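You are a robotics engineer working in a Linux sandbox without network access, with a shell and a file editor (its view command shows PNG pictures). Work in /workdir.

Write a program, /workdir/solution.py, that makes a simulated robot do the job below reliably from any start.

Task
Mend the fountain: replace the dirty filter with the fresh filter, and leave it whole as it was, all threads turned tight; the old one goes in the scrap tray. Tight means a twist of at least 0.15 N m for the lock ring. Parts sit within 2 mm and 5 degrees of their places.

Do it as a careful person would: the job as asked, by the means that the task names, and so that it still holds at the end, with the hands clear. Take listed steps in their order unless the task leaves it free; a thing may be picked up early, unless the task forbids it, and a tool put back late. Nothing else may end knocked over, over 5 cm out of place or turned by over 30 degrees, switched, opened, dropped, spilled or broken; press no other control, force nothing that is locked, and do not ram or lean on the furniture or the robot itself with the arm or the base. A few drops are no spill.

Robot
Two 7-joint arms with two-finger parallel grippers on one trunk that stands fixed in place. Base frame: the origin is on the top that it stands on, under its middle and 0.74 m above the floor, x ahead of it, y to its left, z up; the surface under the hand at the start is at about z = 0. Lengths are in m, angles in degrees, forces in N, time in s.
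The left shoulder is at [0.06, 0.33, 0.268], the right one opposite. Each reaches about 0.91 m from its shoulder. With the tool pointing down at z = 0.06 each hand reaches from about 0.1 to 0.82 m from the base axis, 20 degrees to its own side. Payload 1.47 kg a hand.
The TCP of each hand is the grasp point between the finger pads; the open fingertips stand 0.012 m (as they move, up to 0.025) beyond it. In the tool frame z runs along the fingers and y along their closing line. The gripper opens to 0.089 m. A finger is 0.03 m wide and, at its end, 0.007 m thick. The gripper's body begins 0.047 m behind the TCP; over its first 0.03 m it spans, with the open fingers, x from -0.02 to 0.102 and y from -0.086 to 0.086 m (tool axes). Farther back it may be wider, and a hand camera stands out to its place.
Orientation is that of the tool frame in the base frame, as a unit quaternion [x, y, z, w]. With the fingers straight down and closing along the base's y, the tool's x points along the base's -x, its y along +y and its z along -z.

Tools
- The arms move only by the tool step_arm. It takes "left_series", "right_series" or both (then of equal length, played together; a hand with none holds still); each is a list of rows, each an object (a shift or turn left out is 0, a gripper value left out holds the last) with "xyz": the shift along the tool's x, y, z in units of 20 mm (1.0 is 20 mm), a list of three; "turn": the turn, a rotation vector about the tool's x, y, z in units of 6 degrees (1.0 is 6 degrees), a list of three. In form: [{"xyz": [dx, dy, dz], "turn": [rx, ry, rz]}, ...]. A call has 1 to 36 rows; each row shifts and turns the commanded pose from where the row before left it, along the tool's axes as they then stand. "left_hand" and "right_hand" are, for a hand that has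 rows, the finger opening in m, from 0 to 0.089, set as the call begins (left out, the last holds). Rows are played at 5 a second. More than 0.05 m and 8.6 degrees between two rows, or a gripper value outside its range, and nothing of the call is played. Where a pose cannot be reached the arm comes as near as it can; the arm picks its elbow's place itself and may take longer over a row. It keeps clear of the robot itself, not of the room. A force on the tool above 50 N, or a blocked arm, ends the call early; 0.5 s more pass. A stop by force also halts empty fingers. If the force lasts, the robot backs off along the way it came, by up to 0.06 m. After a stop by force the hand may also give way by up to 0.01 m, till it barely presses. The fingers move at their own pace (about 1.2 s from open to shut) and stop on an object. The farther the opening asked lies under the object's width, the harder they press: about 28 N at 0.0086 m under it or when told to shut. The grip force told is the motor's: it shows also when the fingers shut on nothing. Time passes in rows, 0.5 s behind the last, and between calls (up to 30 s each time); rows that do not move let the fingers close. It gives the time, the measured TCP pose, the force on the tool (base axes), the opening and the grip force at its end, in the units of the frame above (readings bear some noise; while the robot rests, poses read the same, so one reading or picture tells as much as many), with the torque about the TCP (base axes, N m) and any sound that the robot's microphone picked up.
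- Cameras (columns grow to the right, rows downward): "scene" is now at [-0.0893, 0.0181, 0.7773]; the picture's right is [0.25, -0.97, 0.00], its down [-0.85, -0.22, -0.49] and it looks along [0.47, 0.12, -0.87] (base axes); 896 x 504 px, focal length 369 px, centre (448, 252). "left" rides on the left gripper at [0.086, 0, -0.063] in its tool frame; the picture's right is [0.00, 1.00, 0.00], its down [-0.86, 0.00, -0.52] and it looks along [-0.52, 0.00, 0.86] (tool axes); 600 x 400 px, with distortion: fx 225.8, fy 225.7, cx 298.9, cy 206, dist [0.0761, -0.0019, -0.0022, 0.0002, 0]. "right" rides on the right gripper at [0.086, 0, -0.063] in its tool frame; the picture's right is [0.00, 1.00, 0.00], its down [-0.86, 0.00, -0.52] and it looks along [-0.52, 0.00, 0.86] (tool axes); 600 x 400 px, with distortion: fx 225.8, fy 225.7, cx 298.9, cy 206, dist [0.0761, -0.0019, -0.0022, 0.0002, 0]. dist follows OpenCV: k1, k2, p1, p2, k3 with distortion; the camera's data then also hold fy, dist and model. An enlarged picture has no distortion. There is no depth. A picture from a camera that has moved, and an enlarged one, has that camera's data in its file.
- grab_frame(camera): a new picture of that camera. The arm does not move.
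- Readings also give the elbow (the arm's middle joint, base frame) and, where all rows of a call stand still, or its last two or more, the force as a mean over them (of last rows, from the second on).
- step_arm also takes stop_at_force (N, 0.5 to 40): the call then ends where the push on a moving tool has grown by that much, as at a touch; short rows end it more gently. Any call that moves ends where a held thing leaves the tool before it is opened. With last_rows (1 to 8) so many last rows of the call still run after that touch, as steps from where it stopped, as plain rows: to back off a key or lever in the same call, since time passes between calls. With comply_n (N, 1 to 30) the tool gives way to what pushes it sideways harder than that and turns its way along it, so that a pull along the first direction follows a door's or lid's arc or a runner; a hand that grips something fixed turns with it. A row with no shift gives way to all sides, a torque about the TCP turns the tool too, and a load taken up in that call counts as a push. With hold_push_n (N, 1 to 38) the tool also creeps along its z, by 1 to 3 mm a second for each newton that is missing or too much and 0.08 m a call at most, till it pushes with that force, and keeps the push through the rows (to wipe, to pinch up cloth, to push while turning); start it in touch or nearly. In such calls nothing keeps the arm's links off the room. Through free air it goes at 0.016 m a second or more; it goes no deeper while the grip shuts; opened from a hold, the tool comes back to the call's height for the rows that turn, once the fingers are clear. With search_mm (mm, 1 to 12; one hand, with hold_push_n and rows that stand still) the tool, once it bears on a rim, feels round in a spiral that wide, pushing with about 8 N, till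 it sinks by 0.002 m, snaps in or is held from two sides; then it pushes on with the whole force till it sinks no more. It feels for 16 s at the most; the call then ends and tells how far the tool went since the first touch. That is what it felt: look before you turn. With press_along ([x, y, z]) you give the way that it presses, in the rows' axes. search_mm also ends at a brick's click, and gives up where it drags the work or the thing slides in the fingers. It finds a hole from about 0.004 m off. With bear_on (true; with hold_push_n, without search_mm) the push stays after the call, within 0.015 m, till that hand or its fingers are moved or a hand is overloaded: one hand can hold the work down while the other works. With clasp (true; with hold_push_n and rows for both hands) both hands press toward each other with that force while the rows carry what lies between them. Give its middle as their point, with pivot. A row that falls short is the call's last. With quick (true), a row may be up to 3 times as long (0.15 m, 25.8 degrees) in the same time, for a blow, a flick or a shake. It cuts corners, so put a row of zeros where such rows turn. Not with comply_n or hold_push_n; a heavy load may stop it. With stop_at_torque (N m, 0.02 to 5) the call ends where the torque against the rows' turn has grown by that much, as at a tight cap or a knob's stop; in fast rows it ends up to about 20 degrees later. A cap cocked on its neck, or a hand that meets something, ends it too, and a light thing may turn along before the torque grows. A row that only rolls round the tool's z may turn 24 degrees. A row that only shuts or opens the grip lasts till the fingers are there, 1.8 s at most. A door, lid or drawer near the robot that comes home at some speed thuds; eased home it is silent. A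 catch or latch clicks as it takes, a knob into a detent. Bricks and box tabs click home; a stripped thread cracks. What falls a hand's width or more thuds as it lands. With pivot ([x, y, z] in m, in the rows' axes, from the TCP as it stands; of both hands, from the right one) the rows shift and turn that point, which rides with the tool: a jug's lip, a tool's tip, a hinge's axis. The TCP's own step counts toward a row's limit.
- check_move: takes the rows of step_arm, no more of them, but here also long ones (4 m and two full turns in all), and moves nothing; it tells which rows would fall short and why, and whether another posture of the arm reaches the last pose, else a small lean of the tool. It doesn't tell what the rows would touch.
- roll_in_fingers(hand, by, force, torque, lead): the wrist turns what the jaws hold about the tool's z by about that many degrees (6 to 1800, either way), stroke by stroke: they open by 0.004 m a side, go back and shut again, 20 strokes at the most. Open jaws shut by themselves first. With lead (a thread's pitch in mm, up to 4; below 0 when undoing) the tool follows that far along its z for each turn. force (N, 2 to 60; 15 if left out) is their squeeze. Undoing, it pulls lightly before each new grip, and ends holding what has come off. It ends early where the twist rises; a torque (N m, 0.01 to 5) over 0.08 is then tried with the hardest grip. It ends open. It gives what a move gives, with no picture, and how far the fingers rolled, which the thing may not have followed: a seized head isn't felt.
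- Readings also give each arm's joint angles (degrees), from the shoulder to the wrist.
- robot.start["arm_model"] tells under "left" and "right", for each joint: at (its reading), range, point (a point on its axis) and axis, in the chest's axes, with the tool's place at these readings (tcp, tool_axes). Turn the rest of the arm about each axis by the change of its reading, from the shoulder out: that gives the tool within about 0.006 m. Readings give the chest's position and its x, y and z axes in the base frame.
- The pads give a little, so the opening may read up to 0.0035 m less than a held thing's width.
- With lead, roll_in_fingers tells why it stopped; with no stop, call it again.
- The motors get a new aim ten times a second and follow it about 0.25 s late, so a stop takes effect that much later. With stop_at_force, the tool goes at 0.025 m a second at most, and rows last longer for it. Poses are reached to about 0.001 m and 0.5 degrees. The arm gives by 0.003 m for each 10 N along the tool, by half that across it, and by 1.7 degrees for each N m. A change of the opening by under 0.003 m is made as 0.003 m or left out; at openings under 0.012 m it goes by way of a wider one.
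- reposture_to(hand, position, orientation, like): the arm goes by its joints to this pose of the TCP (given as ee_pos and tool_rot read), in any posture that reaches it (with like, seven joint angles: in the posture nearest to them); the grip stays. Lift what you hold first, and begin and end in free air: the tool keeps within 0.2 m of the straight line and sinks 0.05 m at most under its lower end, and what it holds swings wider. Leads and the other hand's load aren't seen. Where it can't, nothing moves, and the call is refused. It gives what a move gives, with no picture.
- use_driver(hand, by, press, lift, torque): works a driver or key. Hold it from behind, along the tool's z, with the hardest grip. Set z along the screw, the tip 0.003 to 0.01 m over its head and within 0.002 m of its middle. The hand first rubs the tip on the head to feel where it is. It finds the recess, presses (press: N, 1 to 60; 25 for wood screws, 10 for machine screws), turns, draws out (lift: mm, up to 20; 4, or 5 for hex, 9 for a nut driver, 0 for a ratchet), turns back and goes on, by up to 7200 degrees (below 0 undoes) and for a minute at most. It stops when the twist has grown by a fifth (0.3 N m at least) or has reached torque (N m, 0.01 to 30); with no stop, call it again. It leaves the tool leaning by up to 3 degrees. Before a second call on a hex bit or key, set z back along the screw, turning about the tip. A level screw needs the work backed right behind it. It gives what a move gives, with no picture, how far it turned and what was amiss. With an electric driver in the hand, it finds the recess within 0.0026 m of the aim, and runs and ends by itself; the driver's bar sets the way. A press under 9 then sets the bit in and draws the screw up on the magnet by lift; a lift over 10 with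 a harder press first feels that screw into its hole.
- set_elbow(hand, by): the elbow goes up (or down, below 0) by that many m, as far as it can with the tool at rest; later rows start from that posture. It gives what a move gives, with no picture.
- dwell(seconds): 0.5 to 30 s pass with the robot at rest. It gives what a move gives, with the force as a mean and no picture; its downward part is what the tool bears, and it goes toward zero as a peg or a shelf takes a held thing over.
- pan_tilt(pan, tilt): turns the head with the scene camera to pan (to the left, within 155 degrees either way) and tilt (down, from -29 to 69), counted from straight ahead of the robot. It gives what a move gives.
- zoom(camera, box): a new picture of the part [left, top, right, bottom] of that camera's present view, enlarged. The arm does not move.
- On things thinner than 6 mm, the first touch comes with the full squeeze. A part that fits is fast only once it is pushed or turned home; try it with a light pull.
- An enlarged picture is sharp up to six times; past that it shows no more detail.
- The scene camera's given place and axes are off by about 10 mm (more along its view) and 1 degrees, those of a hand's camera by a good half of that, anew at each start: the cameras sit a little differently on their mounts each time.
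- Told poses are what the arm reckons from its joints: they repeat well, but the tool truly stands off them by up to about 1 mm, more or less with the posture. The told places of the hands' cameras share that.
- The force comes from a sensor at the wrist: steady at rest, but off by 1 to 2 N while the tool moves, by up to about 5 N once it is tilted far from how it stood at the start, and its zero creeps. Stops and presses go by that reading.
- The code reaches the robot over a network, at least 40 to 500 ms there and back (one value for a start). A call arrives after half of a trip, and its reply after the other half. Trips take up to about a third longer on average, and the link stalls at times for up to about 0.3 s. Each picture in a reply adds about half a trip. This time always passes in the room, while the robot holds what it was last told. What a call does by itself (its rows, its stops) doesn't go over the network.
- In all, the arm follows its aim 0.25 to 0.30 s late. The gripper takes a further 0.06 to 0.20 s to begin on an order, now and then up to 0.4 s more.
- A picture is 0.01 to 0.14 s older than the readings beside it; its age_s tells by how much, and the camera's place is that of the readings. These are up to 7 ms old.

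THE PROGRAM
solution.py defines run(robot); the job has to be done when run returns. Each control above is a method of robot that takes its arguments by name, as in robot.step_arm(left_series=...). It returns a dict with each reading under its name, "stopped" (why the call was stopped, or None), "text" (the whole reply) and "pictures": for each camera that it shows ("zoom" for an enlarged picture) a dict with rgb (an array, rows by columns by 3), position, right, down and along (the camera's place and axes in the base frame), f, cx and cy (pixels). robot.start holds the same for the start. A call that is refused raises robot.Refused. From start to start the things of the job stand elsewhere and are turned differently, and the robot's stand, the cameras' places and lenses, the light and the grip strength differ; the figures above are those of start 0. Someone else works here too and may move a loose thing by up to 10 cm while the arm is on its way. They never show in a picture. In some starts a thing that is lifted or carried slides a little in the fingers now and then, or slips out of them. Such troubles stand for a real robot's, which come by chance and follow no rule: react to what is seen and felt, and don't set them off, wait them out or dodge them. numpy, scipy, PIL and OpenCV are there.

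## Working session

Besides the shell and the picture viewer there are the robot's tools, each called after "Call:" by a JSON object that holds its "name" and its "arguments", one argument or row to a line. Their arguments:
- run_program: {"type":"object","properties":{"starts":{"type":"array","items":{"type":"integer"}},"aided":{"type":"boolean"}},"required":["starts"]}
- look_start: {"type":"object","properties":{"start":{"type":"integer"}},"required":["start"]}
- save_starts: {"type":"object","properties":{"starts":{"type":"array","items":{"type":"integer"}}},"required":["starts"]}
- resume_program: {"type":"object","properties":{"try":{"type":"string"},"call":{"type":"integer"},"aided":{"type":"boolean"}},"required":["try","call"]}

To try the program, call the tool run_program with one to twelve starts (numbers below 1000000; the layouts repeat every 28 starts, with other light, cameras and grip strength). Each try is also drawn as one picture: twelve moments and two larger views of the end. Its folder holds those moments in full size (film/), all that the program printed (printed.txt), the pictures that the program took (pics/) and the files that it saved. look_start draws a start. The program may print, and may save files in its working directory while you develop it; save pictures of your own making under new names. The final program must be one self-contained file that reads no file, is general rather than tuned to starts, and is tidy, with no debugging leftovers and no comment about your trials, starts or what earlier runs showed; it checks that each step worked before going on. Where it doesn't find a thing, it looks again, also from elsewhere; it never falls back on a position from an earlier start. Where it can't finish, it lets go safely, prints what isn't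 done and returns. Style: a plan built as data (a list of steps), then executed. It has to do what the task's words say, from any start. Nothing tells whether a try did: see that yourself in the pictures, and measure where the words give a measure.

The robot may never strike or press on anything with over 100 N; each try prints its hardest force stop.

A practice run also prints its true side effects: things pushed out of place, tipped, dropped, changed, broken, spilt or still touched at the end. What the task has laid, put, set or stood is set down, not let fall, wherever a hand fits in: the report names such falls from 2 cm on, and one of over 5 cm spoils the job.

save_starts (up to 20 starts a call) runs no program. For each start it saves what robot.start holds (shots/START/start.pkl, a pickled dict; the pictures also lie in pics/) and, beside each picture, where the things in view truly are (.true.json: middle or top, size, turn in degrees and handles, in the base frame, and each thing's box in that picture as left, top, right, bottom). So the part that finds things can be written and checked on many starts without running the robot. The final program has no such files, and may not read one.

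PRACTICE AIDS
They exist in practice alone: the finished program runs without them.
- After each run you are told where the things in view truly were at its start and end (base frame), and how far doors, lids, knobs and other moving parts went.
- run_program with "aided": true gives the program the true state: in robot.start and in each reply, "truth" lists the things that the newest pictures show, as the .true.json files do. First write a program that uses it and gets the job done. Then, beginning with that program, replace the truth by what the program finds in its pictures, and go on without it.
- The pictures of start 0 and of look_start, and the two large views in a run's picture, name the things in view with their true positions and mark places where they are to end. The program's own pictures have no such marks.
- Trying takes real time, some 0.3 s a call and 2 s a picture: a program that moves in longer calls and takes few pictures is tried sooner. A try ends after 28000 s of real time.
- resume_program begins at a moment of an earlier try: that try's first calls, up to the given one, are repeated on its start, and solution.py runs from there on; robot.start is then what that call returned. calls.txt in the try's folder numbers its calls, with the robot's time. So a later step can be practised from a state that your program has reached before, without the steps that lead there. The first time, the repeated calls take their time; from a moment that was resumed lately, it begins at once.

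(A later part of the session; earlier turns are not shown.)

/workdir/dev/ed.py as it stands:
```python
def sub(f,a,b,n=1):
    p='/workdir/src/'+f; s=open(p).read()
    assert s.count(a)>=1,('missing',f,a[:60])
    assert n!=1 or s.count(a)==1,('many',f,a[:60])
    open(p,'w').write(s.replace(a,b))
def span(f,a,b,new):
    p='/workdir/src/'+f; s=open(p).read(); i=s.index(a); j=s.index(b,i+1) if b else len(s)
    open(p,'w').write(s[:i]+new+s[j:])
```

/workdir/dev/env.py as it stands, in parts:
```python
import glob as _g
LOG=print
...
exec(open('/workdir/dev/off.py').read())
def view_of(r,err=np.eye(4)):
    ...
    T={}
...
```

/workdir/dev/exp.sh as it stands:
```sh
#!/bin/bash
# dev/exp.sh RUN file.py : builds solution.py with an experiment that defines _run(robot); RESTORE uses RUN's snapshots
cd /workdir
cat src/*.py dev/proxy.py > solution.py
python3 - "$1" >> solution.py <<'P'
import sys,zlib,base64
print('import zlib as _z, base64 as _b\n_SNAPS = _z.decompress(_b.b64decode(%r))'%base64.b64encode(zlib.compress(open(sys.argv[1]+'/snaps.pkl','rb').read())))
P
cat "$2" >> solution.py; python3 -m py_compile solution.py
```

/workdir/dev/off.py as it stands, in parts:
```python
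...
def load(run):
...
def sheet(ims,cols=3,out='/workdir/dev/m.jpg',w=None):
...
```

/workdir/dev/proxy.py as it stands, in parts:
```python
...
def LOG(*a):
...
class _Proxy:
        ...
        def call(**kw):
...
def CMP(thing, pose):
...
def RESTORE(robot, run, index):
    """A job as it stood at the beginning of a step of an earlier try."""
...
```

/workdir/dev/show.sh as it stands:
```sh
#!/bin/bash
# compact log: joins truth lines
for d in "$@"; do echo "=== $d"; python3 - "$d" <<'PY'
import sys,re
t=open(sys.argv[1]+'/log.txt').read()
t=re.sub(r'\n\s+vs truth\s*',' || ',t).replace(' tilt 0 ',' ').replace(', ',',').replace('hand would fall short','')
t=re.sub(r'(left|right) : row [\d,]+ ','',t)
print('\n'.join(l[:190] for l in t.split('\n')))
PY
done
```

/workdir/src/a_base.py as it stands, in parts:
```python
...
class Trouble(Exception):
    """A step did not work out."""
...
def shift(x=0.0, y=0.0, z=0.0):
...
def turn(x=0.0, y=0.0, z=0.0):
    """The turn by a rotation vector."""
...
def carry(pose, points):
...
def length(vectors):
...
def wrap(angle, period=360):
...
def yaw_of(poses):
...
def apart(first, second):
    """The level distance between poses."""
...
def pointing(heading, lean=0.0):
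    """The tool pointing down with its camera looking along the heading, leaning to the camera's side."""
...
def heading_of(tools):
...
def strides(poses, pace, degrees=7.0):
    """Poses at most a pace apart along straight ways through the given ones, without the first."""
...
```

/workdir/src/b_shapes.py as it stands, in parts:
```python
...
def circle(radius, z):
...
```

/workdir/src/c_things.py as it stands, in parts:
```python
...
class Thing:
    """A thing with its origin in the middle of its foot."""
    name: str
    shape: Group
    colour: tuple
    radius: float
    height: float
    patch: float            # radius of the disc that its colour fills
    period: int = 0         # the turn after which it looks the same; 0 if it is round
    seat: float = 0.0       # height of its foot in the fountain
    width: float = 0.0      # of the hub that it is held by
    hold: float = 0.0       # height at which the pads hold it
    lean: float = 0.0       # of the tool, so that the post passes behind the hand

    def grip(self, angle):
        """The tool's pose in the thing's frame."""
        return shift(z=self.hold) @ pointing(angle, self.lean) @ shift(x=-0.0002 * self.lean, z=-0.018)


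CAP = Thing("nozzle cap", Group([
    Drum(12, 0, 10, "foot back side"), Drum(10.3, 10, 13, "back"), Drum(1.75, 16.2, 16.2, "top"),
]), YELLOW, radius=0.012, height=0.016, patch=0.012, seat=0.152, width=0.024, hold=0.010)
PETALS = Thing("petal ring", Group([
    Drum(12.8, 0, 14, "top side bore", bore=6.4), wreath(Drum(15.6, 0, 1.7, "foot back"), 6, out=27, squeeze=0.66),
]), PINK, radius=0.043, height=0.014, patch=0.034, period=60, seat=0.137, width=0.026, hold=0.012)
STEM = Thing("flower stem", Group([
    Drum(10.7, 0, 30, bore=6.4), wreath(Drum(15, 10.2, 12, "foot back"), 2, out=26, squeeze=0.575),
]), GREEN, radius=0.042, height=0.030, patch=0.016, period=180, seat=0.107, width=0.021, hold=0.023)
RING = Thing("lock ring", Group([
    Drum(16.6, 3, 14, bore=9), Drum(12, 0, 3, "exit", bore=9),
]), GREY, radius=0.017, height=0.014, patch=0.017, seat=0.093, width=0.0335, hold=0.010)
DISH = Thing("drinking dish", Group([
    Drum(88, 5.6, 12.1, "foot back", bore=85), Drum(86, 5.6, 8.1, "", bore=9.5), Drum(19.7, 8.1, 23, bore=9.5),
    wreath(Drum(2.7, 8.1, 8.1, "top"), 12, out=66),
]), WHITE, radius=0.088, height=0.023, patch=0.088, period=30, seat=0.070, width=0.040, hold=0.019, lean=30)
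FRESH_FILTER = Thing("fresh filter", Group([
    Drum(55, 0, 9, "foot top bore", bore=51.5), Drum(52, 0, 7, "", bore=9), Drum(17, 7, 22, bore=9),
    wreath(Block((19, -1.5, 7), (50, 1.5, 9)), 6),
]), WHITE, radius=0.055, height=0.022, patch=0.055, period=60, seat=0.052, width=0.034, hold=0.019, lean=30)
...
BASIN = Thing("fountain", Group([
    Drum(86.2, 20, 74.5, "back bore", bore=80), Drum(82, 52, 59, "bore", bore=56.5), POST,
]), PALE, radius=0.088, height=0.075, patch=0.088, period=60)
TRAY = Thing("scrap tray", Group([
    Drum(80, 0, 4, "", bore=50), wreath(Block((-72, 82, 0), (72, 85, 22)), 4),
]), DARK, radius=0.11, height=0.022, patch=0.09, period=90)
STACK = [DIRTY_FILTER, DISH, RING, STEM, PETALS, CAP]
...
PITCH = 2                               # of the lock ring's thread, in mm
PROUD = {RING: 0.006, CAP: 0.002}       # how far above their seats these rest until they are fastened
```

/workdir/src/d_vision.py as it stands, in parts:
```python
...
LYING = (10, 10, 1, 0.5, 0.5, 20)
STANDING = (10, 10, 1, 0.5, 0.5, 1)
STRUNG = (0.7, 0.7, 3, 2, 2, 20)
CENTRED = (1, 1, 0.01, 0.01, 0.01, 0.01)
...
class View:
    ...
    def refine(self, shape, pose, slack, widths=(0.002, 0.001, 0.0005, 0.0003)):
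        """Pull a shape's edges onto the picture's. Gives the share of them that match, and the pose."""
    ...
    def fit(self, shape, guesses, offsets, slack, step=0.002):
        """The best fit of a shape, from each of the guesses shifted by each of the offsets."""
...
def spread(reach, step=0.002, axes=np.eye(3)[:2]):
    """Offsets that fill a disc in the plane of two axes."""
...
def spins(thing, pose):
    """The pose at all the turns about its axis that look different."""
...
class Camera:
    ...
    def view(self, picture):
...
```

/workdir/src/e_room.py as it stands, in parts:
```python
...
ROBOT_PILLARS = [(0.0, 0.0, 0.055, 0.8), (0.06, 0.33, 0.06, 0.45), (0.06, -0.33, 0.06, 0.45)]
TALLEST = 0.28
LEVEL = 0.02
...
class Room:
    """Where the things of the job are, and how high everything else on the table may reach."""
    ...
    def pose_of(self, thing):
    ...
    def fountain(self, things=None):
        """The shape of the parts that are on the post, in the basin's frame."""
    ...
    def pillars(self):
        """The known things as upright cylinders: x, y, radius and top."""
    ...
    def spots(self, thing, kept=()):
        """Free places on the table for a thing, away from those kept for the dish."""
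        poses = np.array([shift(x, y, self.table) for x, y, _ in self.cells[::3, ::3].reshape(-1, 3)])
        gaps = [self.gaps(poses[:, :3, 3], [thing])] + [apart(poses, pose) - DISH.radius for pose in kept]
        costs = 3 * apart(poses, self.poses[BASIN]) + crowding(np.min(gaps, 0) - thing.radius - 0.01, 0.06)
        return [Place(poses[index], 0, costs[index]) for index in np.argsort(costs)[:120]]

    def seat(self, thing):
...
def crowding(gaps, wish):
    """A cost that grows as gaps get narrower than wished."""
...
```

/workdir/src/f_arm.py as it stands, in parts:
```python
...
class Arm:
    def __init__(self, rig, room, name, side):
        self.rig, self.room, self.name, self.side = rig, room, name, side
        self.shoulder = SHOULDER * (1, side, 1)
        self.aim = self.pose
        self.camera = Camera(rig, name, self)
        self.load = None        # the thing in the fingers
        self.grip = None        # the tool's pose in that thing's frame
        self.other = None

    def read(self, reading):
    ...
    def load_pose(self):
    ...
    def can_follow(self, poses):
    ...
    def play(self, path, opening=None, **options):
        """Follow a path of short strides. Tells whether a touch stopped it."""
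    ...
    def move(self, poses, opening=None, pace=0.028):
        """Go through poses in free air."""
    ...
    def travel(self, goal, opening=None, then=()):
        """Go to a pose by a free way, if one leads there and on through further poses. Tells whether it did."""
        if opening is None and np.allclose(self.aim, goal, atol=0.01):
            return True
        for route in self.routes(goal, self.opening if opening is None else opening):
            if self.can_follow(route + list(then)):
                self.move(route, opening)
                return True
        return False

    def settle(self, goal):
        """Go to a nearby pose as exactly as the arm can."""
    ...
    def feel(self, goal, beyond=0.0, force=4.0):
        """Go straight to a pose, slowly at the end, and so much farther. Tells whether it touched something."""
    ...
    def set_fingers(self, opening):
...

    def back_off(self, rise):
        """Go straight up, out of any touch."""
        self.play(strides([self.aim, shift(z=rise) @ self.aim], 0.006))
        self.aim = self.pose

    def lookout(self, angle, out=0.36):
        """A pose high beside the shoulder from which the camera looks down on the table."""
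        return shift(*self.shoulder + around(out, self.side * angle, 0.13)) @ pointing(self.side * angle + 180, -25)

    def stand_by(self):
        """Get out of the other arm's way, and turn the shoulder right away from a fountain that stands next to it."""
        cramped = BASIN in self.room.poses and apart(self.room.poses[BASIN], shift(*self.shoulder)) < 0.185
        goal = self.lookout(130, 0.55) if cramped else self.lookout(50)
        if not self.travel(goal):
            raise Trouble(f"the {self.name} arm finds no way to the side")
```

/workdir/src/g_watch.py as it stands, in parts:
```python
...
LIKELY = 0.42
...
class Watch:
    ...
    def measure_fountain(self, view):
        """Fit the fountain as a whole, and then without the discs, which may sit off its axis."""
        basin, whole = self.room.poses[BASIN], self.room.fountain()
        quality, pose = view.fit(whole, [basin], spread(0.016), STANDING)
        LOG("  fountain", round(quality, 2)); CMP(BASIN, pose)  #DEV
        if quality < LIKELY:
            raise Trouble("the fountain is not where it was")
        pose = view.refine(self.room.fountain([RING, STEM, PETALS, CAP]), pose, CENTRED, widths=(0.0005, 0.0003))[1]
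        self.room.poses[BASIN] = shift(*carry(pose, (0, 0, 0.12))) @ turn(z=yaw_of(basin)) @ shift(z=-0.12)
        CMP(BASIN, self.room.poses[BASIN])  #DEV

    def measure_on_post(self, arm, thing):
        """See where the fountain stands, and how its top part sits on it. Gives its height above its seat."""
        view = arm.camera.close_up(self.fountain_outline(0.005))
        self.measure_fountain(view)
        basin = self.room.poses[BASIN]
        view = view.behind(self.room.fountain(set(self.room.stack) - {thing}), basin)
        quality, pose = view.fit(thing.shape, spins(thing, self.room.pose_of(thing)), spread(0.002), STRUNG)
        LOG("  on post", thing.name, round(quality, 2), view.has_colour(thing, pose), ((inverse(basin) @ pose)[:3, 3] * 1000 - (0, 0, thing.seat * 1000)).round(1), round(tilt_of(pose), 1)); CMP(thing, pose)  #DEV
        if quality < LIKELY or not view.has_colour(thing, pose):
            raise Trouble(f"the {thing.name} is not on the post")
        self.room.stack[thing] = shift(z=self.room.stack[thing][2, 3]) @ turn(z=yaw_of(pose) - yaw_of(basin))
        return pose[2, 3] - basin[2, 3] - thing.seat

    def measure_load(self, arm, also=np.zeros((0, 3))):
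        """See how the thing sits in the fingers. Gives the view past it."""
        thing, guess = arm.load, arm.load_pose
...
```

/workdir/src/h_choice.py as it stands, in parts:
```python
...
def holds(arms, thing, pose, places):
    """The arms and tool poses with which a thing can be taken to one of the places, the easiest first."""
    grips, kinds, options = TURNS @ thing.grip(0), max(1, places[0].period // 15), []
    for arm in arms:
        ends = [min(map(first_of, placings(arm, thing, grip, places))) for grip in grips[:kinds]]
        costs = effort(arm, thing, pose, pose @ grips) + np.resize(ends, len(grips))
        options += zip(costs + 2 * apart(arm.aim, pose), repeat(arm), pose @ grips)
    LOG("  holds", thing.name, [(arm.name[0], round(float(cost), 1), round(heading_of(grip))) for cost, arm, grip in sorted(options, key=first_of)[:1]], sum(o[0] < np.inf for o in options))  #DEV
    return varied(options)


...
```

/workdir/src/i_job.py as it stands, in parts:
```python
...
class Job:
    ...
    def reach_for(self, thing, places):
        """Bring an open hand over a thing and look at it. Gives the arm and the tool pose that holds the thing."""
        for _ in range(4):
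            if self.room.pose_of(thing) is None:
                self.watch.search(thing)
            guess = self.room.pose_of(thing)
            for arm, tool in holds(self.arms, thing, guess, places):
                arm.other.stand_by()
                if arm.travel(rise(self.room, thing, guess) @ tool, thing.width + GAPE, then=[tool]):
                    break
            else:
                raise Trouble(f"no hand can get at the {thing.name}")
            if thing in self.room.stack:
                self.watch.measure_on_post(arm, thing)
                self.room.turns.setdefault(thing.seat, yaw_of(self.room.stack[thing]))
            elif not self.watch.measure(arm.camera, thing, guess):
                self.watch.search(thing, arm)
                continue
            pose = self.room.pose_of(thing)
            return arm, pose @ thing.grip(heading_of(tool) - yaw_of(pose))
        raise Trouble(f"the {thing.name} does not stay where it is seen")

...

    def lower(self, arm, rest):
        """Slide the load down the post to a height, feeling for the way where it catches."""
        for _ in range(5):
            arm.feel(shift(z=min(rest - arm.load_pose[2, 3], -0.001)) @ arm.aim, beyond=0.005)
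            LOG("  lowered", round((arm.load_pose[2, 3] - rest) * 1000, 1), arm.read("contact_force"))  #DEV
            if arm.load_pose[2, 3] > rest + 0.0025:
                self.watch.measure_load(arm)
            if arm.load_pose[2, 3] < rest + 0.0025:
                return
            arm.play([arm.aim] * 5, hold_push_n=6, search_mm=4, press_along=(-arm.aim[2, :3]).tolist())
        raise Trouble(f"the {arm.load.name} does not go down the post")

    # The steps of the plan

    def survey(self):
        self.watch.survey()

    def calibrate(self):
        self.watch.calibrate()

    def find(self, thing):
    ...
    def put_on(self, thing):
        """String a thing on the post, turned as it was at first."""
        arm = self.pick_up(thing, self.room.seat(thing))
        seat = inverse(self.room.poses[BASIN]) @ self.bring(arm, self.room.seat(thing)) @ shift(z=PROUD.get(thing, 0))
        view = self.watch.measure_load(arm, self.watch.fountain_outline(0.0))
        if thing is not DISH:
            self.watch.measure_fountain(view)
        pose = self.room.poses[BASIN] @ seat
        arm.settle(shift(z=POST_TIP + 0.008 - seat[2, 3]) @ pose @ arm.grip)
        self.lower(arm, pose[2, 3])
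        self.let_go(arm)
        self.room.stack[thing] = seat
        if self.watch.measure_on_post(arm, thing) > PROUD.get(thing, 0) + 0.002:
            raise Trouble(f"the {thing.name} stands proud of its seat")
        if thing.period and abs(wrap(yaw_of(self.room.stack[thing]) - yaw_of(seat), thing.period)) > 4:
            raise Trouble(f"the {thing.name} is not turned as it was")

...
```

View /workdir/dev/m.jpg

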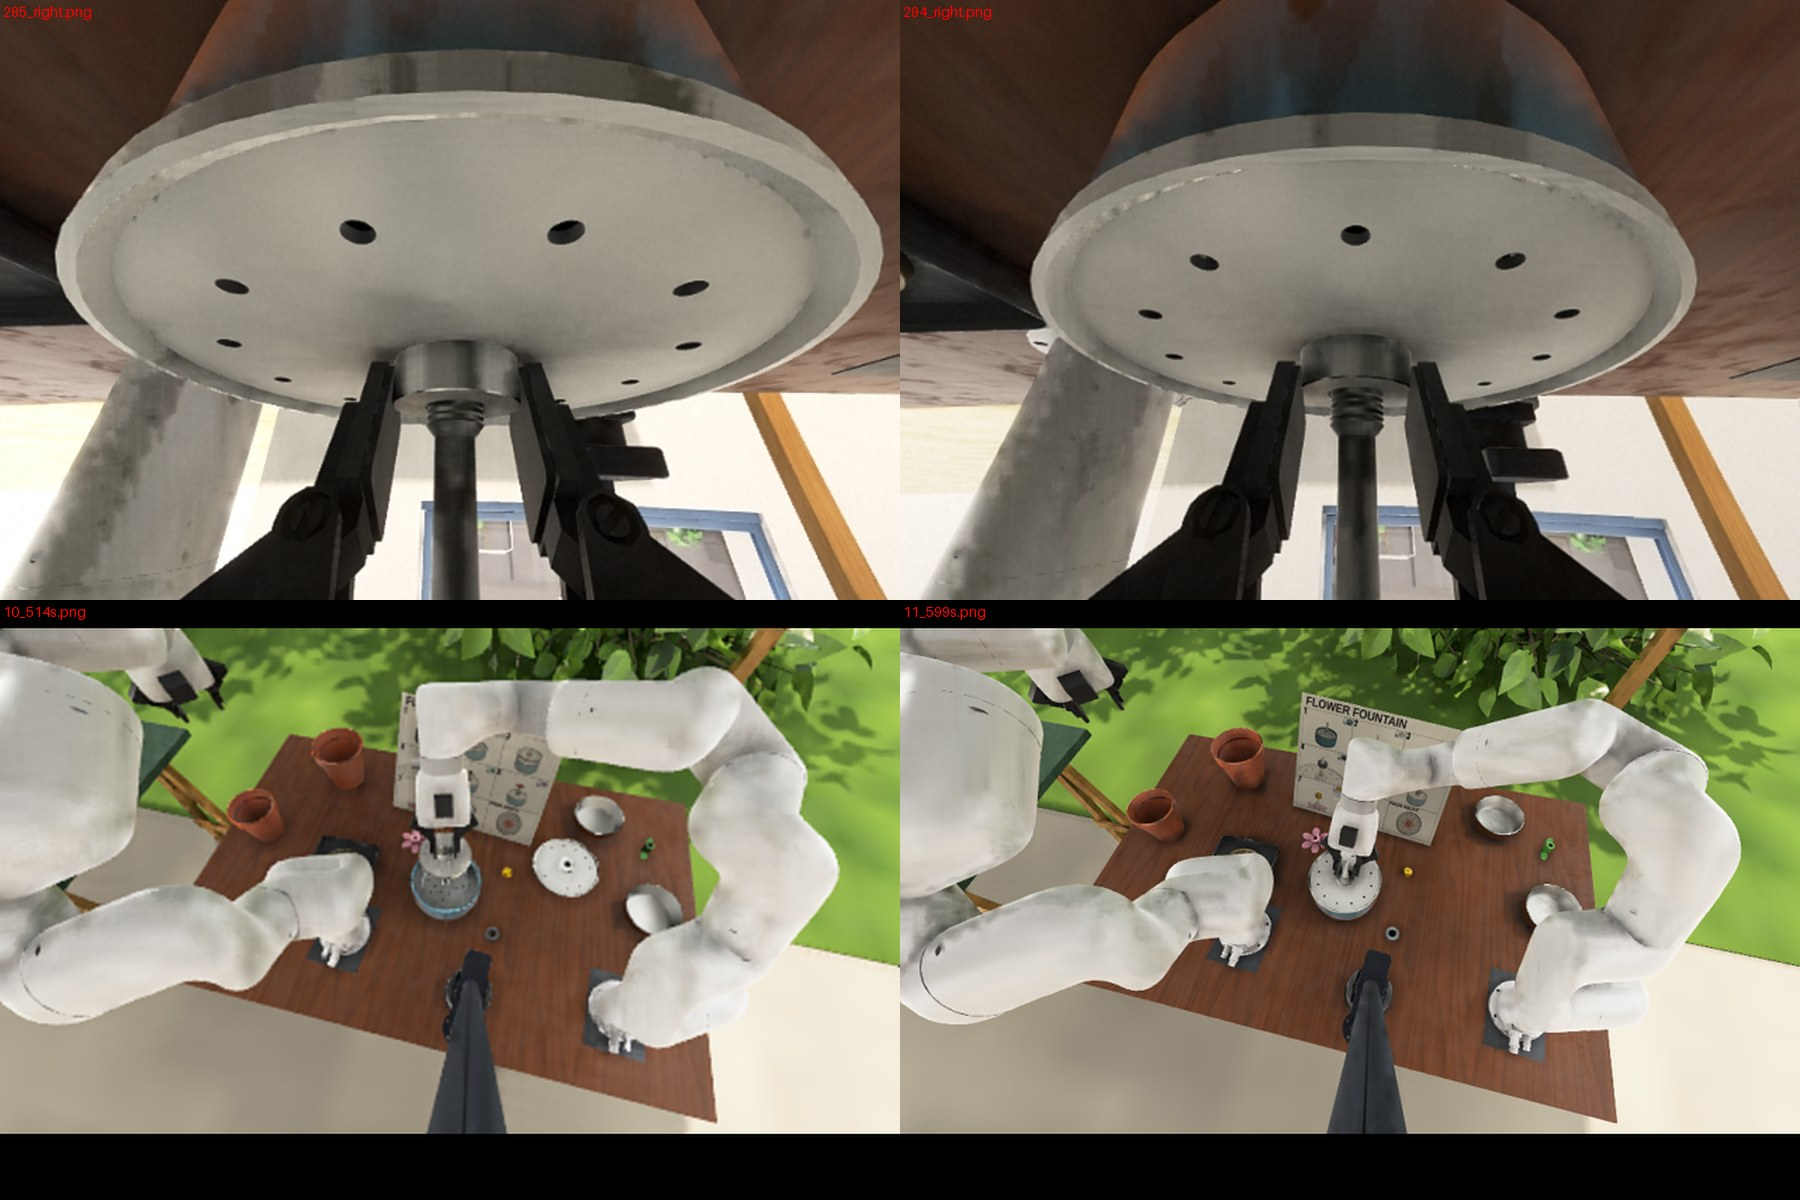

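```bash
cd /workdir && cat > dev/x.py <<'E'
def _run(robot):
    job = RESTORE(robot, None, 11); arm = job.arms[1]; rng = np.random.default_rng(1)
    arm.feel(shift(z=0.110 - arm.aim[2, 3]) @ arm.aim); arm.set_fingers(0.06)
    for k in range(14):
        t = [t for t in job.rig.call('grab_frame', camera='right')['truth'] if t['name'] == 'drinking dish'][0]
        yaw = 179 + wrap(t['yaw'] + 15 - 179, 30)
        tool = shift(*np.array(t['centre']) - (0, 0, .0115) + [*rng.uniform(-.0007, .0007, 2), 0.0005]) @ DISH.grip(yaw)
        arm.aim = arm.pose; arm.settle(tool); op = (0.0, 0.036)[k % 2]; o = [k, op, t['yaw']]
        def note(): o.append(f"w{arm.opening*1000:.1f} F{length(arm.read('contact_force')):.0f} T{length(arm.read('ft_torque')):.2f}" + (' STOP' if '50 N' in str(job.rig.readings['stopped']) else '') + ' |')
        arm.set_fingers(op); note()
        arm.play([arm.aim] * 3); note()
        arm.play(strides([arm.aim, shift(z=-0.003) @ arm.aim], .001) ); note()
        arm.play([arm.aim] * 3); note()
        arm.set_fingers(0.06); LOG(*o)
E
dev/exp.sh runs/017_start1 dev/x.py
```

```text
(no output)
```

Call:
{"name": "resume_program", "arguments": {
  "try": "017_start1",
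  "call": 244,
  "aided": true
}}

```text
start 1: the program ran to its end; ended at 732 s after 109 calls; force stops 1, the hardest at 50 N; side effects: none; picture: runs/020_start1/film.png
truly, at the start (base frame, m): fountain basin middle [0.232, 0.12, 0.079], turned -136.0 degrees; drinking dish middle [0.232, 0.12, 0.081], turned -136.0 degrees; fresh filter middle [0.212, -0.153, 0.01], turned -88.0 degrees; flower stem middle [0.232, 0.12, 0.121], turned -136.0 degrees; petal ring middle [0.232, 0.12, 0.143], turned -136.0 degrees; nozzle cap middle [0.232, 0.12, 0.159], turned -136.0 degrees; dirty filter middle [0.232, 0.12, 0.062], turned -136.0 degrees; fountain leaflet middle [0.541, 0.138, 0.132], turned -93.0 degrees; clay flowerpot middle [0.524, 0.527, 0.062], turned -87.0 degrees; clay flowerpot middle [0.276, 0.664, 0.052], turned -87.0 degrees; scrap tray middle [0.215, 0.41, 0.01], turned -87.0 degrees
truly, at the end (base frame, m): fountain basin middle [0.231, 0.123, 0.079], turned -137.0 degrees; drinking dish middle [0.23, 0.124, 0.081], turned 159.0 degrees; fresh filter middle [0.231, 0.124, 0.062], turned -136.0 degrees; flower stem middle [0.51, -0.379, 0.014], turned 165.0 degrees; petal ring middle [0.36, 0.25, 0.006], turned -105.0 degrees; lock ring middle [0.151, -0.021, 0.006], turned -45.0 degrees; nozzle cap middle [0.331, -0.021, 0.007], turned 135.0 degrees; dirty filter middle [0.219, 0.411, 0.014], turned -57.0 degrees; scrap top [0.215, 0.41, 0.003], turned -87.0 degrees; fountain leaflet middle [0.541, 0.138, 0.132], turned -93.0 degrees; scrap tray middle [0.215, 0.41, 0.01], turned -87.0 degrees; clay flowerpot middle [0.276, 0.664, 0.052], turned -87.0 degrees; clay flowerpot middle [0.524, 0.527, 0.062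], turned -87.0 degrees
```

```bash
cd /workdir && d=$(ls -d runs/* | tail -1); echo $d; cat $d/log.txt
```

```text
runs/020_start1
0 0.0 134.0 w38.3 F1 T0.04 | w38.3 F0 T0.04 | w38.3 F8 T0.19 | w38.3 F7 T0.19 |
1 0.036 164.0 w38.3 F0 T0.05 | w38.3 F1 T0.03 | w38.3 F8 T0.12 | w38.3 F7 T0.15 |
2 0.0 164.0 w38.3 F3 T0.06 | w38.3 F3 T0.13 | w38.3 F12 T0.05 | w38.3 F12 T0.07 |
3 0.036 164.0 w38.3 F9 T0.09 | w38.3 F8 T0.16 | w38.3 F16 T0.35 | w38.3 F16 T0.36 |
4 0.0 164.0 w38.3 F13 T0.31 | w38.3 F12 T0.33 | w38.3 F19 T0.47 | w38.3 F19 T0.61 |
5 0.036 164.0 w38.9 F17 T0.23 | w38.9 F18 T0.38 | w38.9 F20 T0.17 | w38.9 F20 T0.17 |
  STOPPED [50] stopped in row 1 (right hand): the held thing left the tool; the commanded pose is now the measured one
6 0.0 164.0 w38.3 F1 T0.10 | w38.3 F0 T0.05 | w38.3 F7 T0.06 | w38.3 F8 T0.09 |
7 0.036 164.0 w38.9 F4 T0.14 | w38.9 F5 T0.18 | w38.9 F13 T0.07 | w38.9 F14 T0.27 |
8 0.0 164.0 w38.3 F0 T0.09 | w38.3 F0 T0.07 | w39.2 F8 T0.29 | w39.2 F8 T0.28 |
  STOPPED [75] stopped in row 3 (right hand): the force on the tool passed its limit at 50 N (the readings are from after the stop); the commanded pose is now the measured one
9 0.036 160.0 w38.3 F4 T0.08 | w38.9 F3 T0.05 STOP | w38.9 F7 T0.12 | w38.9 F7 T0.15 |
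10 0.0 159.0 w38.3 F3 T0.08 | w38.3 F3 T0.06 | w38.3 F7 T0.12 | w38.3 F8 T0.34 |
11 0.036 159.0 w38.9 F5 T0.06 | w38.9 F5 T0.19 | w38.9 F13 T0.21 | w38.9 F12 T0.25 |
12 0.0 159.0 w38.3 F0 T0.06 | w38.3 F0 T0.09 | w38.3 F8 T0.15 | w38.3 F8 T0.21 |
13 0.036 159.0 w38.9 F4 T0.06 | w38.9 F5 T0.14 | w38.9 F13 T0.23 | w38.9 F13 T0.25 |
real 253 cpu 1 {'step_arm': [95, 244.3], 'grab_frame': [14, 8.4]}
```

```bash
cd /workdir && dev/show.sh runs/017_start{1,2,5} | grep -E '===|load' | cut -c1-120
```

```text
=== runs/017_start1
  load right nozzle cap 0.88 0.88 [0.1,0.1,0.0] [0.0,-0.1,0.0] || [-0.4,0.3,0.3]  [99]
  load right petal ring 0.82 0.8 [0.2,0.4,0.6] [-0.1,0.1,0.2] || [-0.4,0.4,1.8] 0 [115]
  load right flower stem 0.72 0.7 [0.1,-0.4,0.2] [0.0,0.0,-0.4] || [0.4,-0.5,0.9] 0 tilt 1 [132]
  load left lock ring 0.59 0.63 [-0.1,0.4,0.0] [0.1,0.1,0.0] || [0.3,-0.4,1.7]  tilt 1 [153]
  load left drinking dish 0.41 0.4 [-0.1,-0.1,0.2] [0.3,0.0,0.1] || [-0.5,-0.8,1.2] -12 tilt 1 [171]
  load left dirty filter 0.65 0.66 [-0.2,-0.2,-0.1] [-0.1,0.6,-0.1] || [-0.7,-0.9,1.2] 0 [190]
  load right fresh filter 0.61 0.53 [0.0,-0.2,0.4] [-0.0,0.2,0.1] || [-0.1,-0.2,1.0] 0 [207]
  load right drinking dish 0.77 0.76 [-0.3,-0.5,-0.2] [-0.0,0.3,-0.1] || [-0.1,0.0,1.2] 0 [242]
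  load right drinking dish 0.76 0.73 [-1.0,-0.5,0.4] [0.0,0.5,-0.1] || [0.3,-0.1,1.2] 0 [264]
  load right drinking dish 0.72 0.72 [-0.1,0.2,0.1] [-0.1,-0.1,0.1] || [-0.1,-0.3,1.2] 0 tilt 1 [267]
  load left lock ring 0.63 0.63 [-0.0,0.1,-0.0] [0.1,-0.0,0.0] || [0.1,0.1,1.2]  [286]
  load left lock ring 0.45 0.42 [0.1,0.3,0.1] [0.1,-0.0,0.0] || [0.1,-0.3,1.2]  [289]
  load right flower stem 0.74 0.71 [0.1,-0.1,0.2] [-0.0,0.1,-0.3] || [0.5,0.6,0.6] 0 [320]
  load right petal ring 0.82 0.81 [0.1,-0.5,0.1] [-0.1,-0.0,-0.1] || [-0.4,0.3,0.3] 0 [335]
  load right nozzle cap 0.7 0.71 [-0.1,0.2,-0.1] [0.1,-0.0,0.0] || [0.3,0.5,0.9]  [350]
=== runs/017_start2
  load right nozzle cap 0.75 0.7 [0.2,-0.1,0.1] [-0.0,-0.1,0.0] || [0.6,-0.0,0.6]  [73]
  load left petal ring 0.85 0.83 [-0.2,-0.1,0.3] [-0.1,0.1,-0.0] || [0.8,0.0,0.3] 0 [91]
  load left flower stem 0.77 0.77 [0.1,-0.2,0.2] [-0.1,0.1,0.1] || [0.2,0.4,-0.2] 0 [106]
  load left lock ring 0.76 0.6 [0.4,-0.2,2.0] [0.4,-0.5,-0.0] || [0.7,0.7,-0.1]  tilt 1 [124]
  load left drinking dish 0.51 0.43 [-0.8,0.3,0.9] [0.4,0.4,0.6] || [-0.6,-0.1,0.1] 14 [140]
  load left dirty filter 0.66 0.62 [0.3,-0.2,0.3] [-0.1,-0.1,0.3] || [-1.0,-0.5,-0.2] -2 tilt 1 [158]
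  load right fresh filter 0.59 0.59 [0.1,0.1,0.2] [-0.9,-0.2,-1.8] || [-0.3,-0.6,0.3] -1 tilt 1 [177]
  load left drinking dish 0.77 0.78 [-0.3,-0.2,-0.1] [-0.1,0.3,-0.1] || [0.2,1.0,-0.1] 0 [194]
  load left lock ring 0.71 0.69 [0.1,0.4,0.1] [0.1,-0.1,0.0] || [0.5,0.6,0.6]  [209]
  load left lock ring 0.42 0.45 [-0.0,0.0,-0.0] [-0.0,-0.0,0.0] || [0.4,-0.5,0.8]  [212]
  load left flower stem 0.7 0.65 [-0.1,0.2,0.1] [0.1,0.2,0.3] || [0.5,0.2,0.6] -1 [241]
  load left petal ring 0.71 0.7 [0.1,-0.8,0.1] [0.0,0.1,-0.3] || [-0.1,0.3,0.6] 0 [257]
  load left nozzle cap 0.74 0.73 [0.1,0.2,0.1] [0.1,-0.1,-0.0] || [0.5,-0.0,-0.4]  [272]
=== runs/017_start5
  load right nozzle cap 0.75 0.77 [0.0,0.1,0.0] [0.0,-0.1,0.0] || [-0.2,-0.2,-0.3]  [74]
  load right petal ring 0.77 0.76 [-0.0,-0.1,0.0] [-0.1,0.0,0.2] || [0.4,-0.8,1.0] 0 tilt 1 [90]
  load right flower stem 0.72 0.74 [0.2,0.2,0.2] [0.2,-0.2,0.2] || [0.1,0.1,-0.3] 0 [105]
  load right lock ring 0.71 0.65 [0.1,0.4,0.1] [0.2,-0.1,-0.0] || [0.1,-0.2,1.0]  [123]
  load left drinking dish 0.77 0.77 [-0.7,0.2,-0.0] [-0.1,0.5,0.1] || [-1.3,0.1,0.8] 0 [151]
  load left dirty filter 0.62 0.61 [-0.0,-0.4,0.2] [-0.1,0.1,-0.3] || [-1.4,-0.4,0.6] -4 tilt 1 [168]
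  load right fresh filter 0.61 0.56 [-0.2,0.3,0.2] [0.2,0.8,-0.3] || [-1.4,1.4,0.7] 1 [185]
  load right fresh filter 0.56 0.58 [0.4,-0.2,-0.1] [0.1,-0.3,0.3] || [-0.4,0.9,-0.2] 0 tilt 1 [189]
  load left drinking dish 0.78 0.78 [-0.3,0.2,-0.3] [-0.2,0.7,0.1] || [-0.3,0.8,1.0] 0 [209]
  load left lock ring 0.73 0.68 [0.1,-0.1,0.1] [-0.0,-0.0,0.0] || [0.1,-0.3,0.1]  [224]
  load left flower stem 0.68 0.65 [-0.1,0.6,0.1] [0.2,0.1,-0.1] || [1.1,-0.4,0.3] 1 [251]
  load right petal ring 0.77 0.76 [-0.1,-0.3,-0.2] [-0.1,-0.0,-0.3] || [0.0,-0.7,0.3] 0 [268]
  load right nozzle cap 0.7 0.63 [-0.1,0.3,-0.2] [0.1,0.0,-0.0] || [0.0,0.2,-0.3]  [284]
```

```bash
cd /workdir && cat >> dev/env.py <<'E'
THINGS={t.name:t for t in STACK+[FRESH_FILTER,BASIN,TRAY]}
def room_of(run,index):
    S=pickle.load(open(run+'/snaps.pkl','rb')); s=S[min(index,max(S))][1]; r=Room()
    r.table,r.turns,r.heights=s['table'],s['turns'],s['heights']*LEVEL
    r.poses={THINGS[k]:v for k,v in s['poses'].items()}; r.stack={THINGS[k]:v for k,v in s['stack'].items()}
    return r
def errs_of(run):
    S=pickle.load(open(run+'/snaps.pkl','rb')); return dict(zip(('scene','left','right'),[c[3] for c in S[max(S)][1]['cams']]))
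def draw_room(r,k=4,tag=''):
    H=r.heights[::-1,::-1]; im=cv2.cvtColor(cv2.resize((255-H/TALLEST*200-(H>0)*30).astype(np.uint8),None,fx=k,fy=k,interpolation=cv2.INTER_NEAREST),cv2.COLOR_GRAY2RGB)
    px=lambda x,y:(int((0.945-y)*100*k),int((0.845-x)*100*k))
    for th,(x,y,rad,top) in list(r.pillars())+[(None,p) for p in ROBOT_PILLARS]:
        cv2.circle(im,px(x,y),int(rad*100*k),(255,0,0) if th else (0,0,255),1)
        if th and th not in r.stack: cv2.putText(im,th.name.split()[-1][:3],px(x,y),0,.4,(0,120,0))
    cv2.putText(im,tag,(5,20),0,.6,(255,255,0)); return im
E
cat > dev/maps.py <<'E'
exec(open('/workdir/dev/env.py').read())
sheet([draw_room(room_of(d,9),tag=d) for d in sys.argv[1:]],2 if len(sys.argv)<6 else 3,w=None if len(sys.argv)<6 else 640)
E
python3 dev/maps.py runs/017_start*
```

```text
(no output)
```

View /workdir/dev/m.jpg

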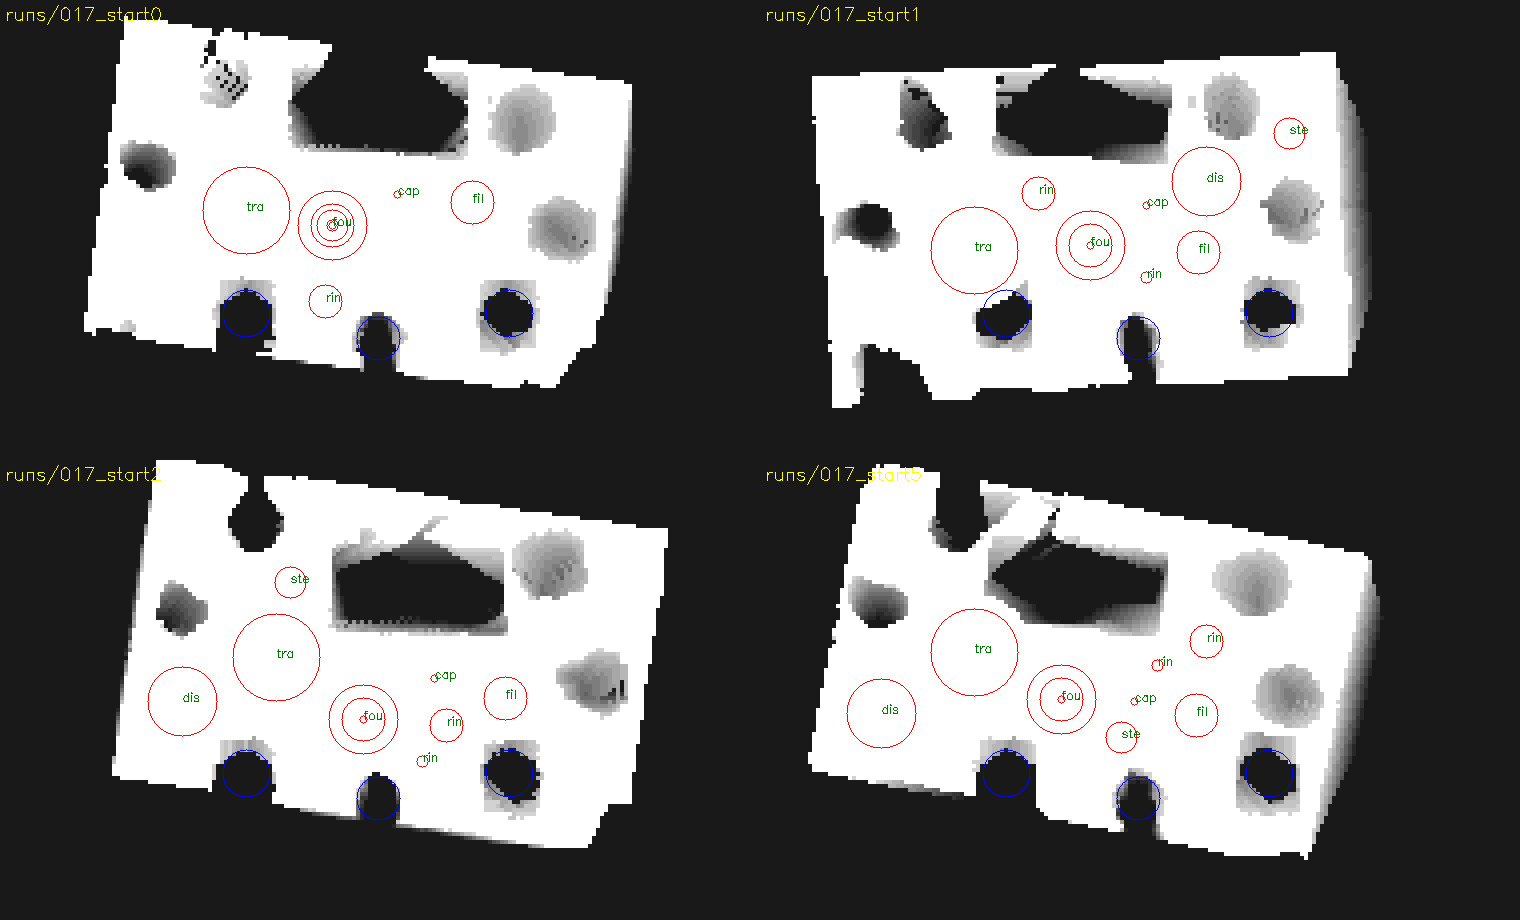

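```bash
cd /workdir && cat > dev/e1.py <<'E'
exec(open('/workdir/dev/ed.py').read())
span('c_things.py','    def grip(self','\n\nCAP = ','''    def grip(self, angle):
        """The tool's pose in the thing's frame."""
        return shift(z=self.hold) @ pointing(angle, self.lean) @ shift(x=-0.0002 * self.lean, z=-0.018)

    def grips(self):
        return np.array([self.grip(angle) for angle in self.flats])
''')
sub('c_things.py','''passes behind the hand
''','''passes behind the hand
    flats: range = range(0, 360, 15)    # the headings at which the pads lie well on the hub
''')
sub('c_things.py','width=0.021, hold=0.023)','width=0.021, hold=0.023,\n    flats=range(0, 360, 36))')
sub('c_things.py','hold=0.019, lean=30)','hold=0.019, lean=30,\n    flats=range(15, 360, 30))',2)
sub('c_things.py','CAP: 0.002}','CAP: 0.001}')
sub('h_choice.py','TURNS @ thing.grip(0), max(1, places[0].period // 15), []','thing.grips(), max(1, places[0].period // thing.flats.step), []')
sub('i_job.py','''            pose = self.room.pose_of(thing)
            return arm, pose @ thing.grip(heading_of(tool) - yaw_of(pose))''','''            tools = self.room.pose_of(thing) @ thing.grips()
            return arm, tools[np.argmax(tools[:, :3, 1] @ tool[:3, 1])]''')
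span('i_job.py','    def lower(self','    # The steps','''    def lower(self, arm, rest):
        """Slide the load down the post to just above a height, feeling for the way where it catches."""
        for _ in range(5):
            caught = arm.feel(shift(z=rest + 0.002 - arm.load_pose[2, 3]) @ arm.aim)
            LOG("  lowered", caught, round((arm.load_pose[2, 3] - rest) * 1000, 1), arm.read("contact_force"))  #DEV
            if caught:
                self.watch.measure_load(arm)
            if arm.load_pose[2, 3] < rest + 0.004:
                return
            arm.play([arm.aim] * 3, hold_push_n=3, search_mm=4, press_along=(-arm.aim[2, :3]).tolist())
        raise Trouble(f"the {arm.load.name} does not go down the post")

''')
sub('i_job.py','> PROUD.get(thing, 0) + 0.002:','> PROUD.get(thing, 0) + 0.0025:')
sub('e_room.py','''        costs = 3 * apart(poses, self.poses[BASIN]) + crowding(np.min(gaps, 0) - thing.radius - 0.01, 0.06)
''','''        costs = 3 * apart(poses, self.poses[BASIN]) + crowding(np.min(gaps, 0) - thing.radius - 0.01, 0.06)
        costs += sum(crowding(apart(poses, shift(x, y)) - 0.12, 0.16) for x, y, *_ in ROBOT_PILLARS)
''')
sub('e_room.py','[:120]]','[:150]]')
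sub('f_arm.py','''                self.move(route, opening)
''','''                self.way_back = route[::-1] + [self.aim]
                self.move(route, opening)
''')
sub('f_arm.py','''        self.other = None
''','''        self.way_back = []
        self.other = None
''')
sub('f_arm.py','''        if not self.travel(goal):
            raise Trouble(f"the {self.name} arm finds no way to the side")''','''        while not self.travel(goal):
            if not self.way_back or not self.can_follow(self.way_back[:3]):
                raise Trouble(f"the {self.name} arm finds no way to the side")
            self.move(self.way_back[:3])
            del self.way_back[:3]''')
span('f_arm.py','    def back_off(','    def lookout','''    def back_off(self, rise):
        """Go straight up, also where leaving a touch ends the first call."""
        goal = shift(z=rise) @ self.aim
        if self.play(strides([self.aim, goal], 0.006)):
            self.move([goal], pace=0.006)
        self.aim = self.pose

''')
span('g_watch.py','        basin, whole = self','    def measure_on_post','''        basin = self.room.poses[BASIN]
        quality, pose = view.fit(self.room.fountain(), spins(BASIN, basin), spread(0.016), LYING)
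        LOG("  fountain", round(quality, 2)); CMP(BASIN, pose)  #DEV
        if quality < LIKELY:
            raise Trouble("the fountain is not where it was")
        pose = pose @ turn(z=yaw_of(basin) - yaw_of(pose))
        pose = view.refine(self.room.fountain([RING, STEM, PETALS, CAP]), pose, CENTRED, widths=(0.0005, 0.0003))[1]
        self.room.poses[BASIN] = shift(*carry(pose, (0, 0, 0.12))) @ turn(z=yaw_of(basin)) @ shift(z=-0.12)
        CMP(BASIN, self.room.poses[BASIN])  #DEV

''')
sub('d_vision.py','STANDING = (10, 10, 1, 0.5, 0.5, 1)\n','')
E
python3 dev/e1.py && ./build.sh dev
```

```text
1434 solution.py
```

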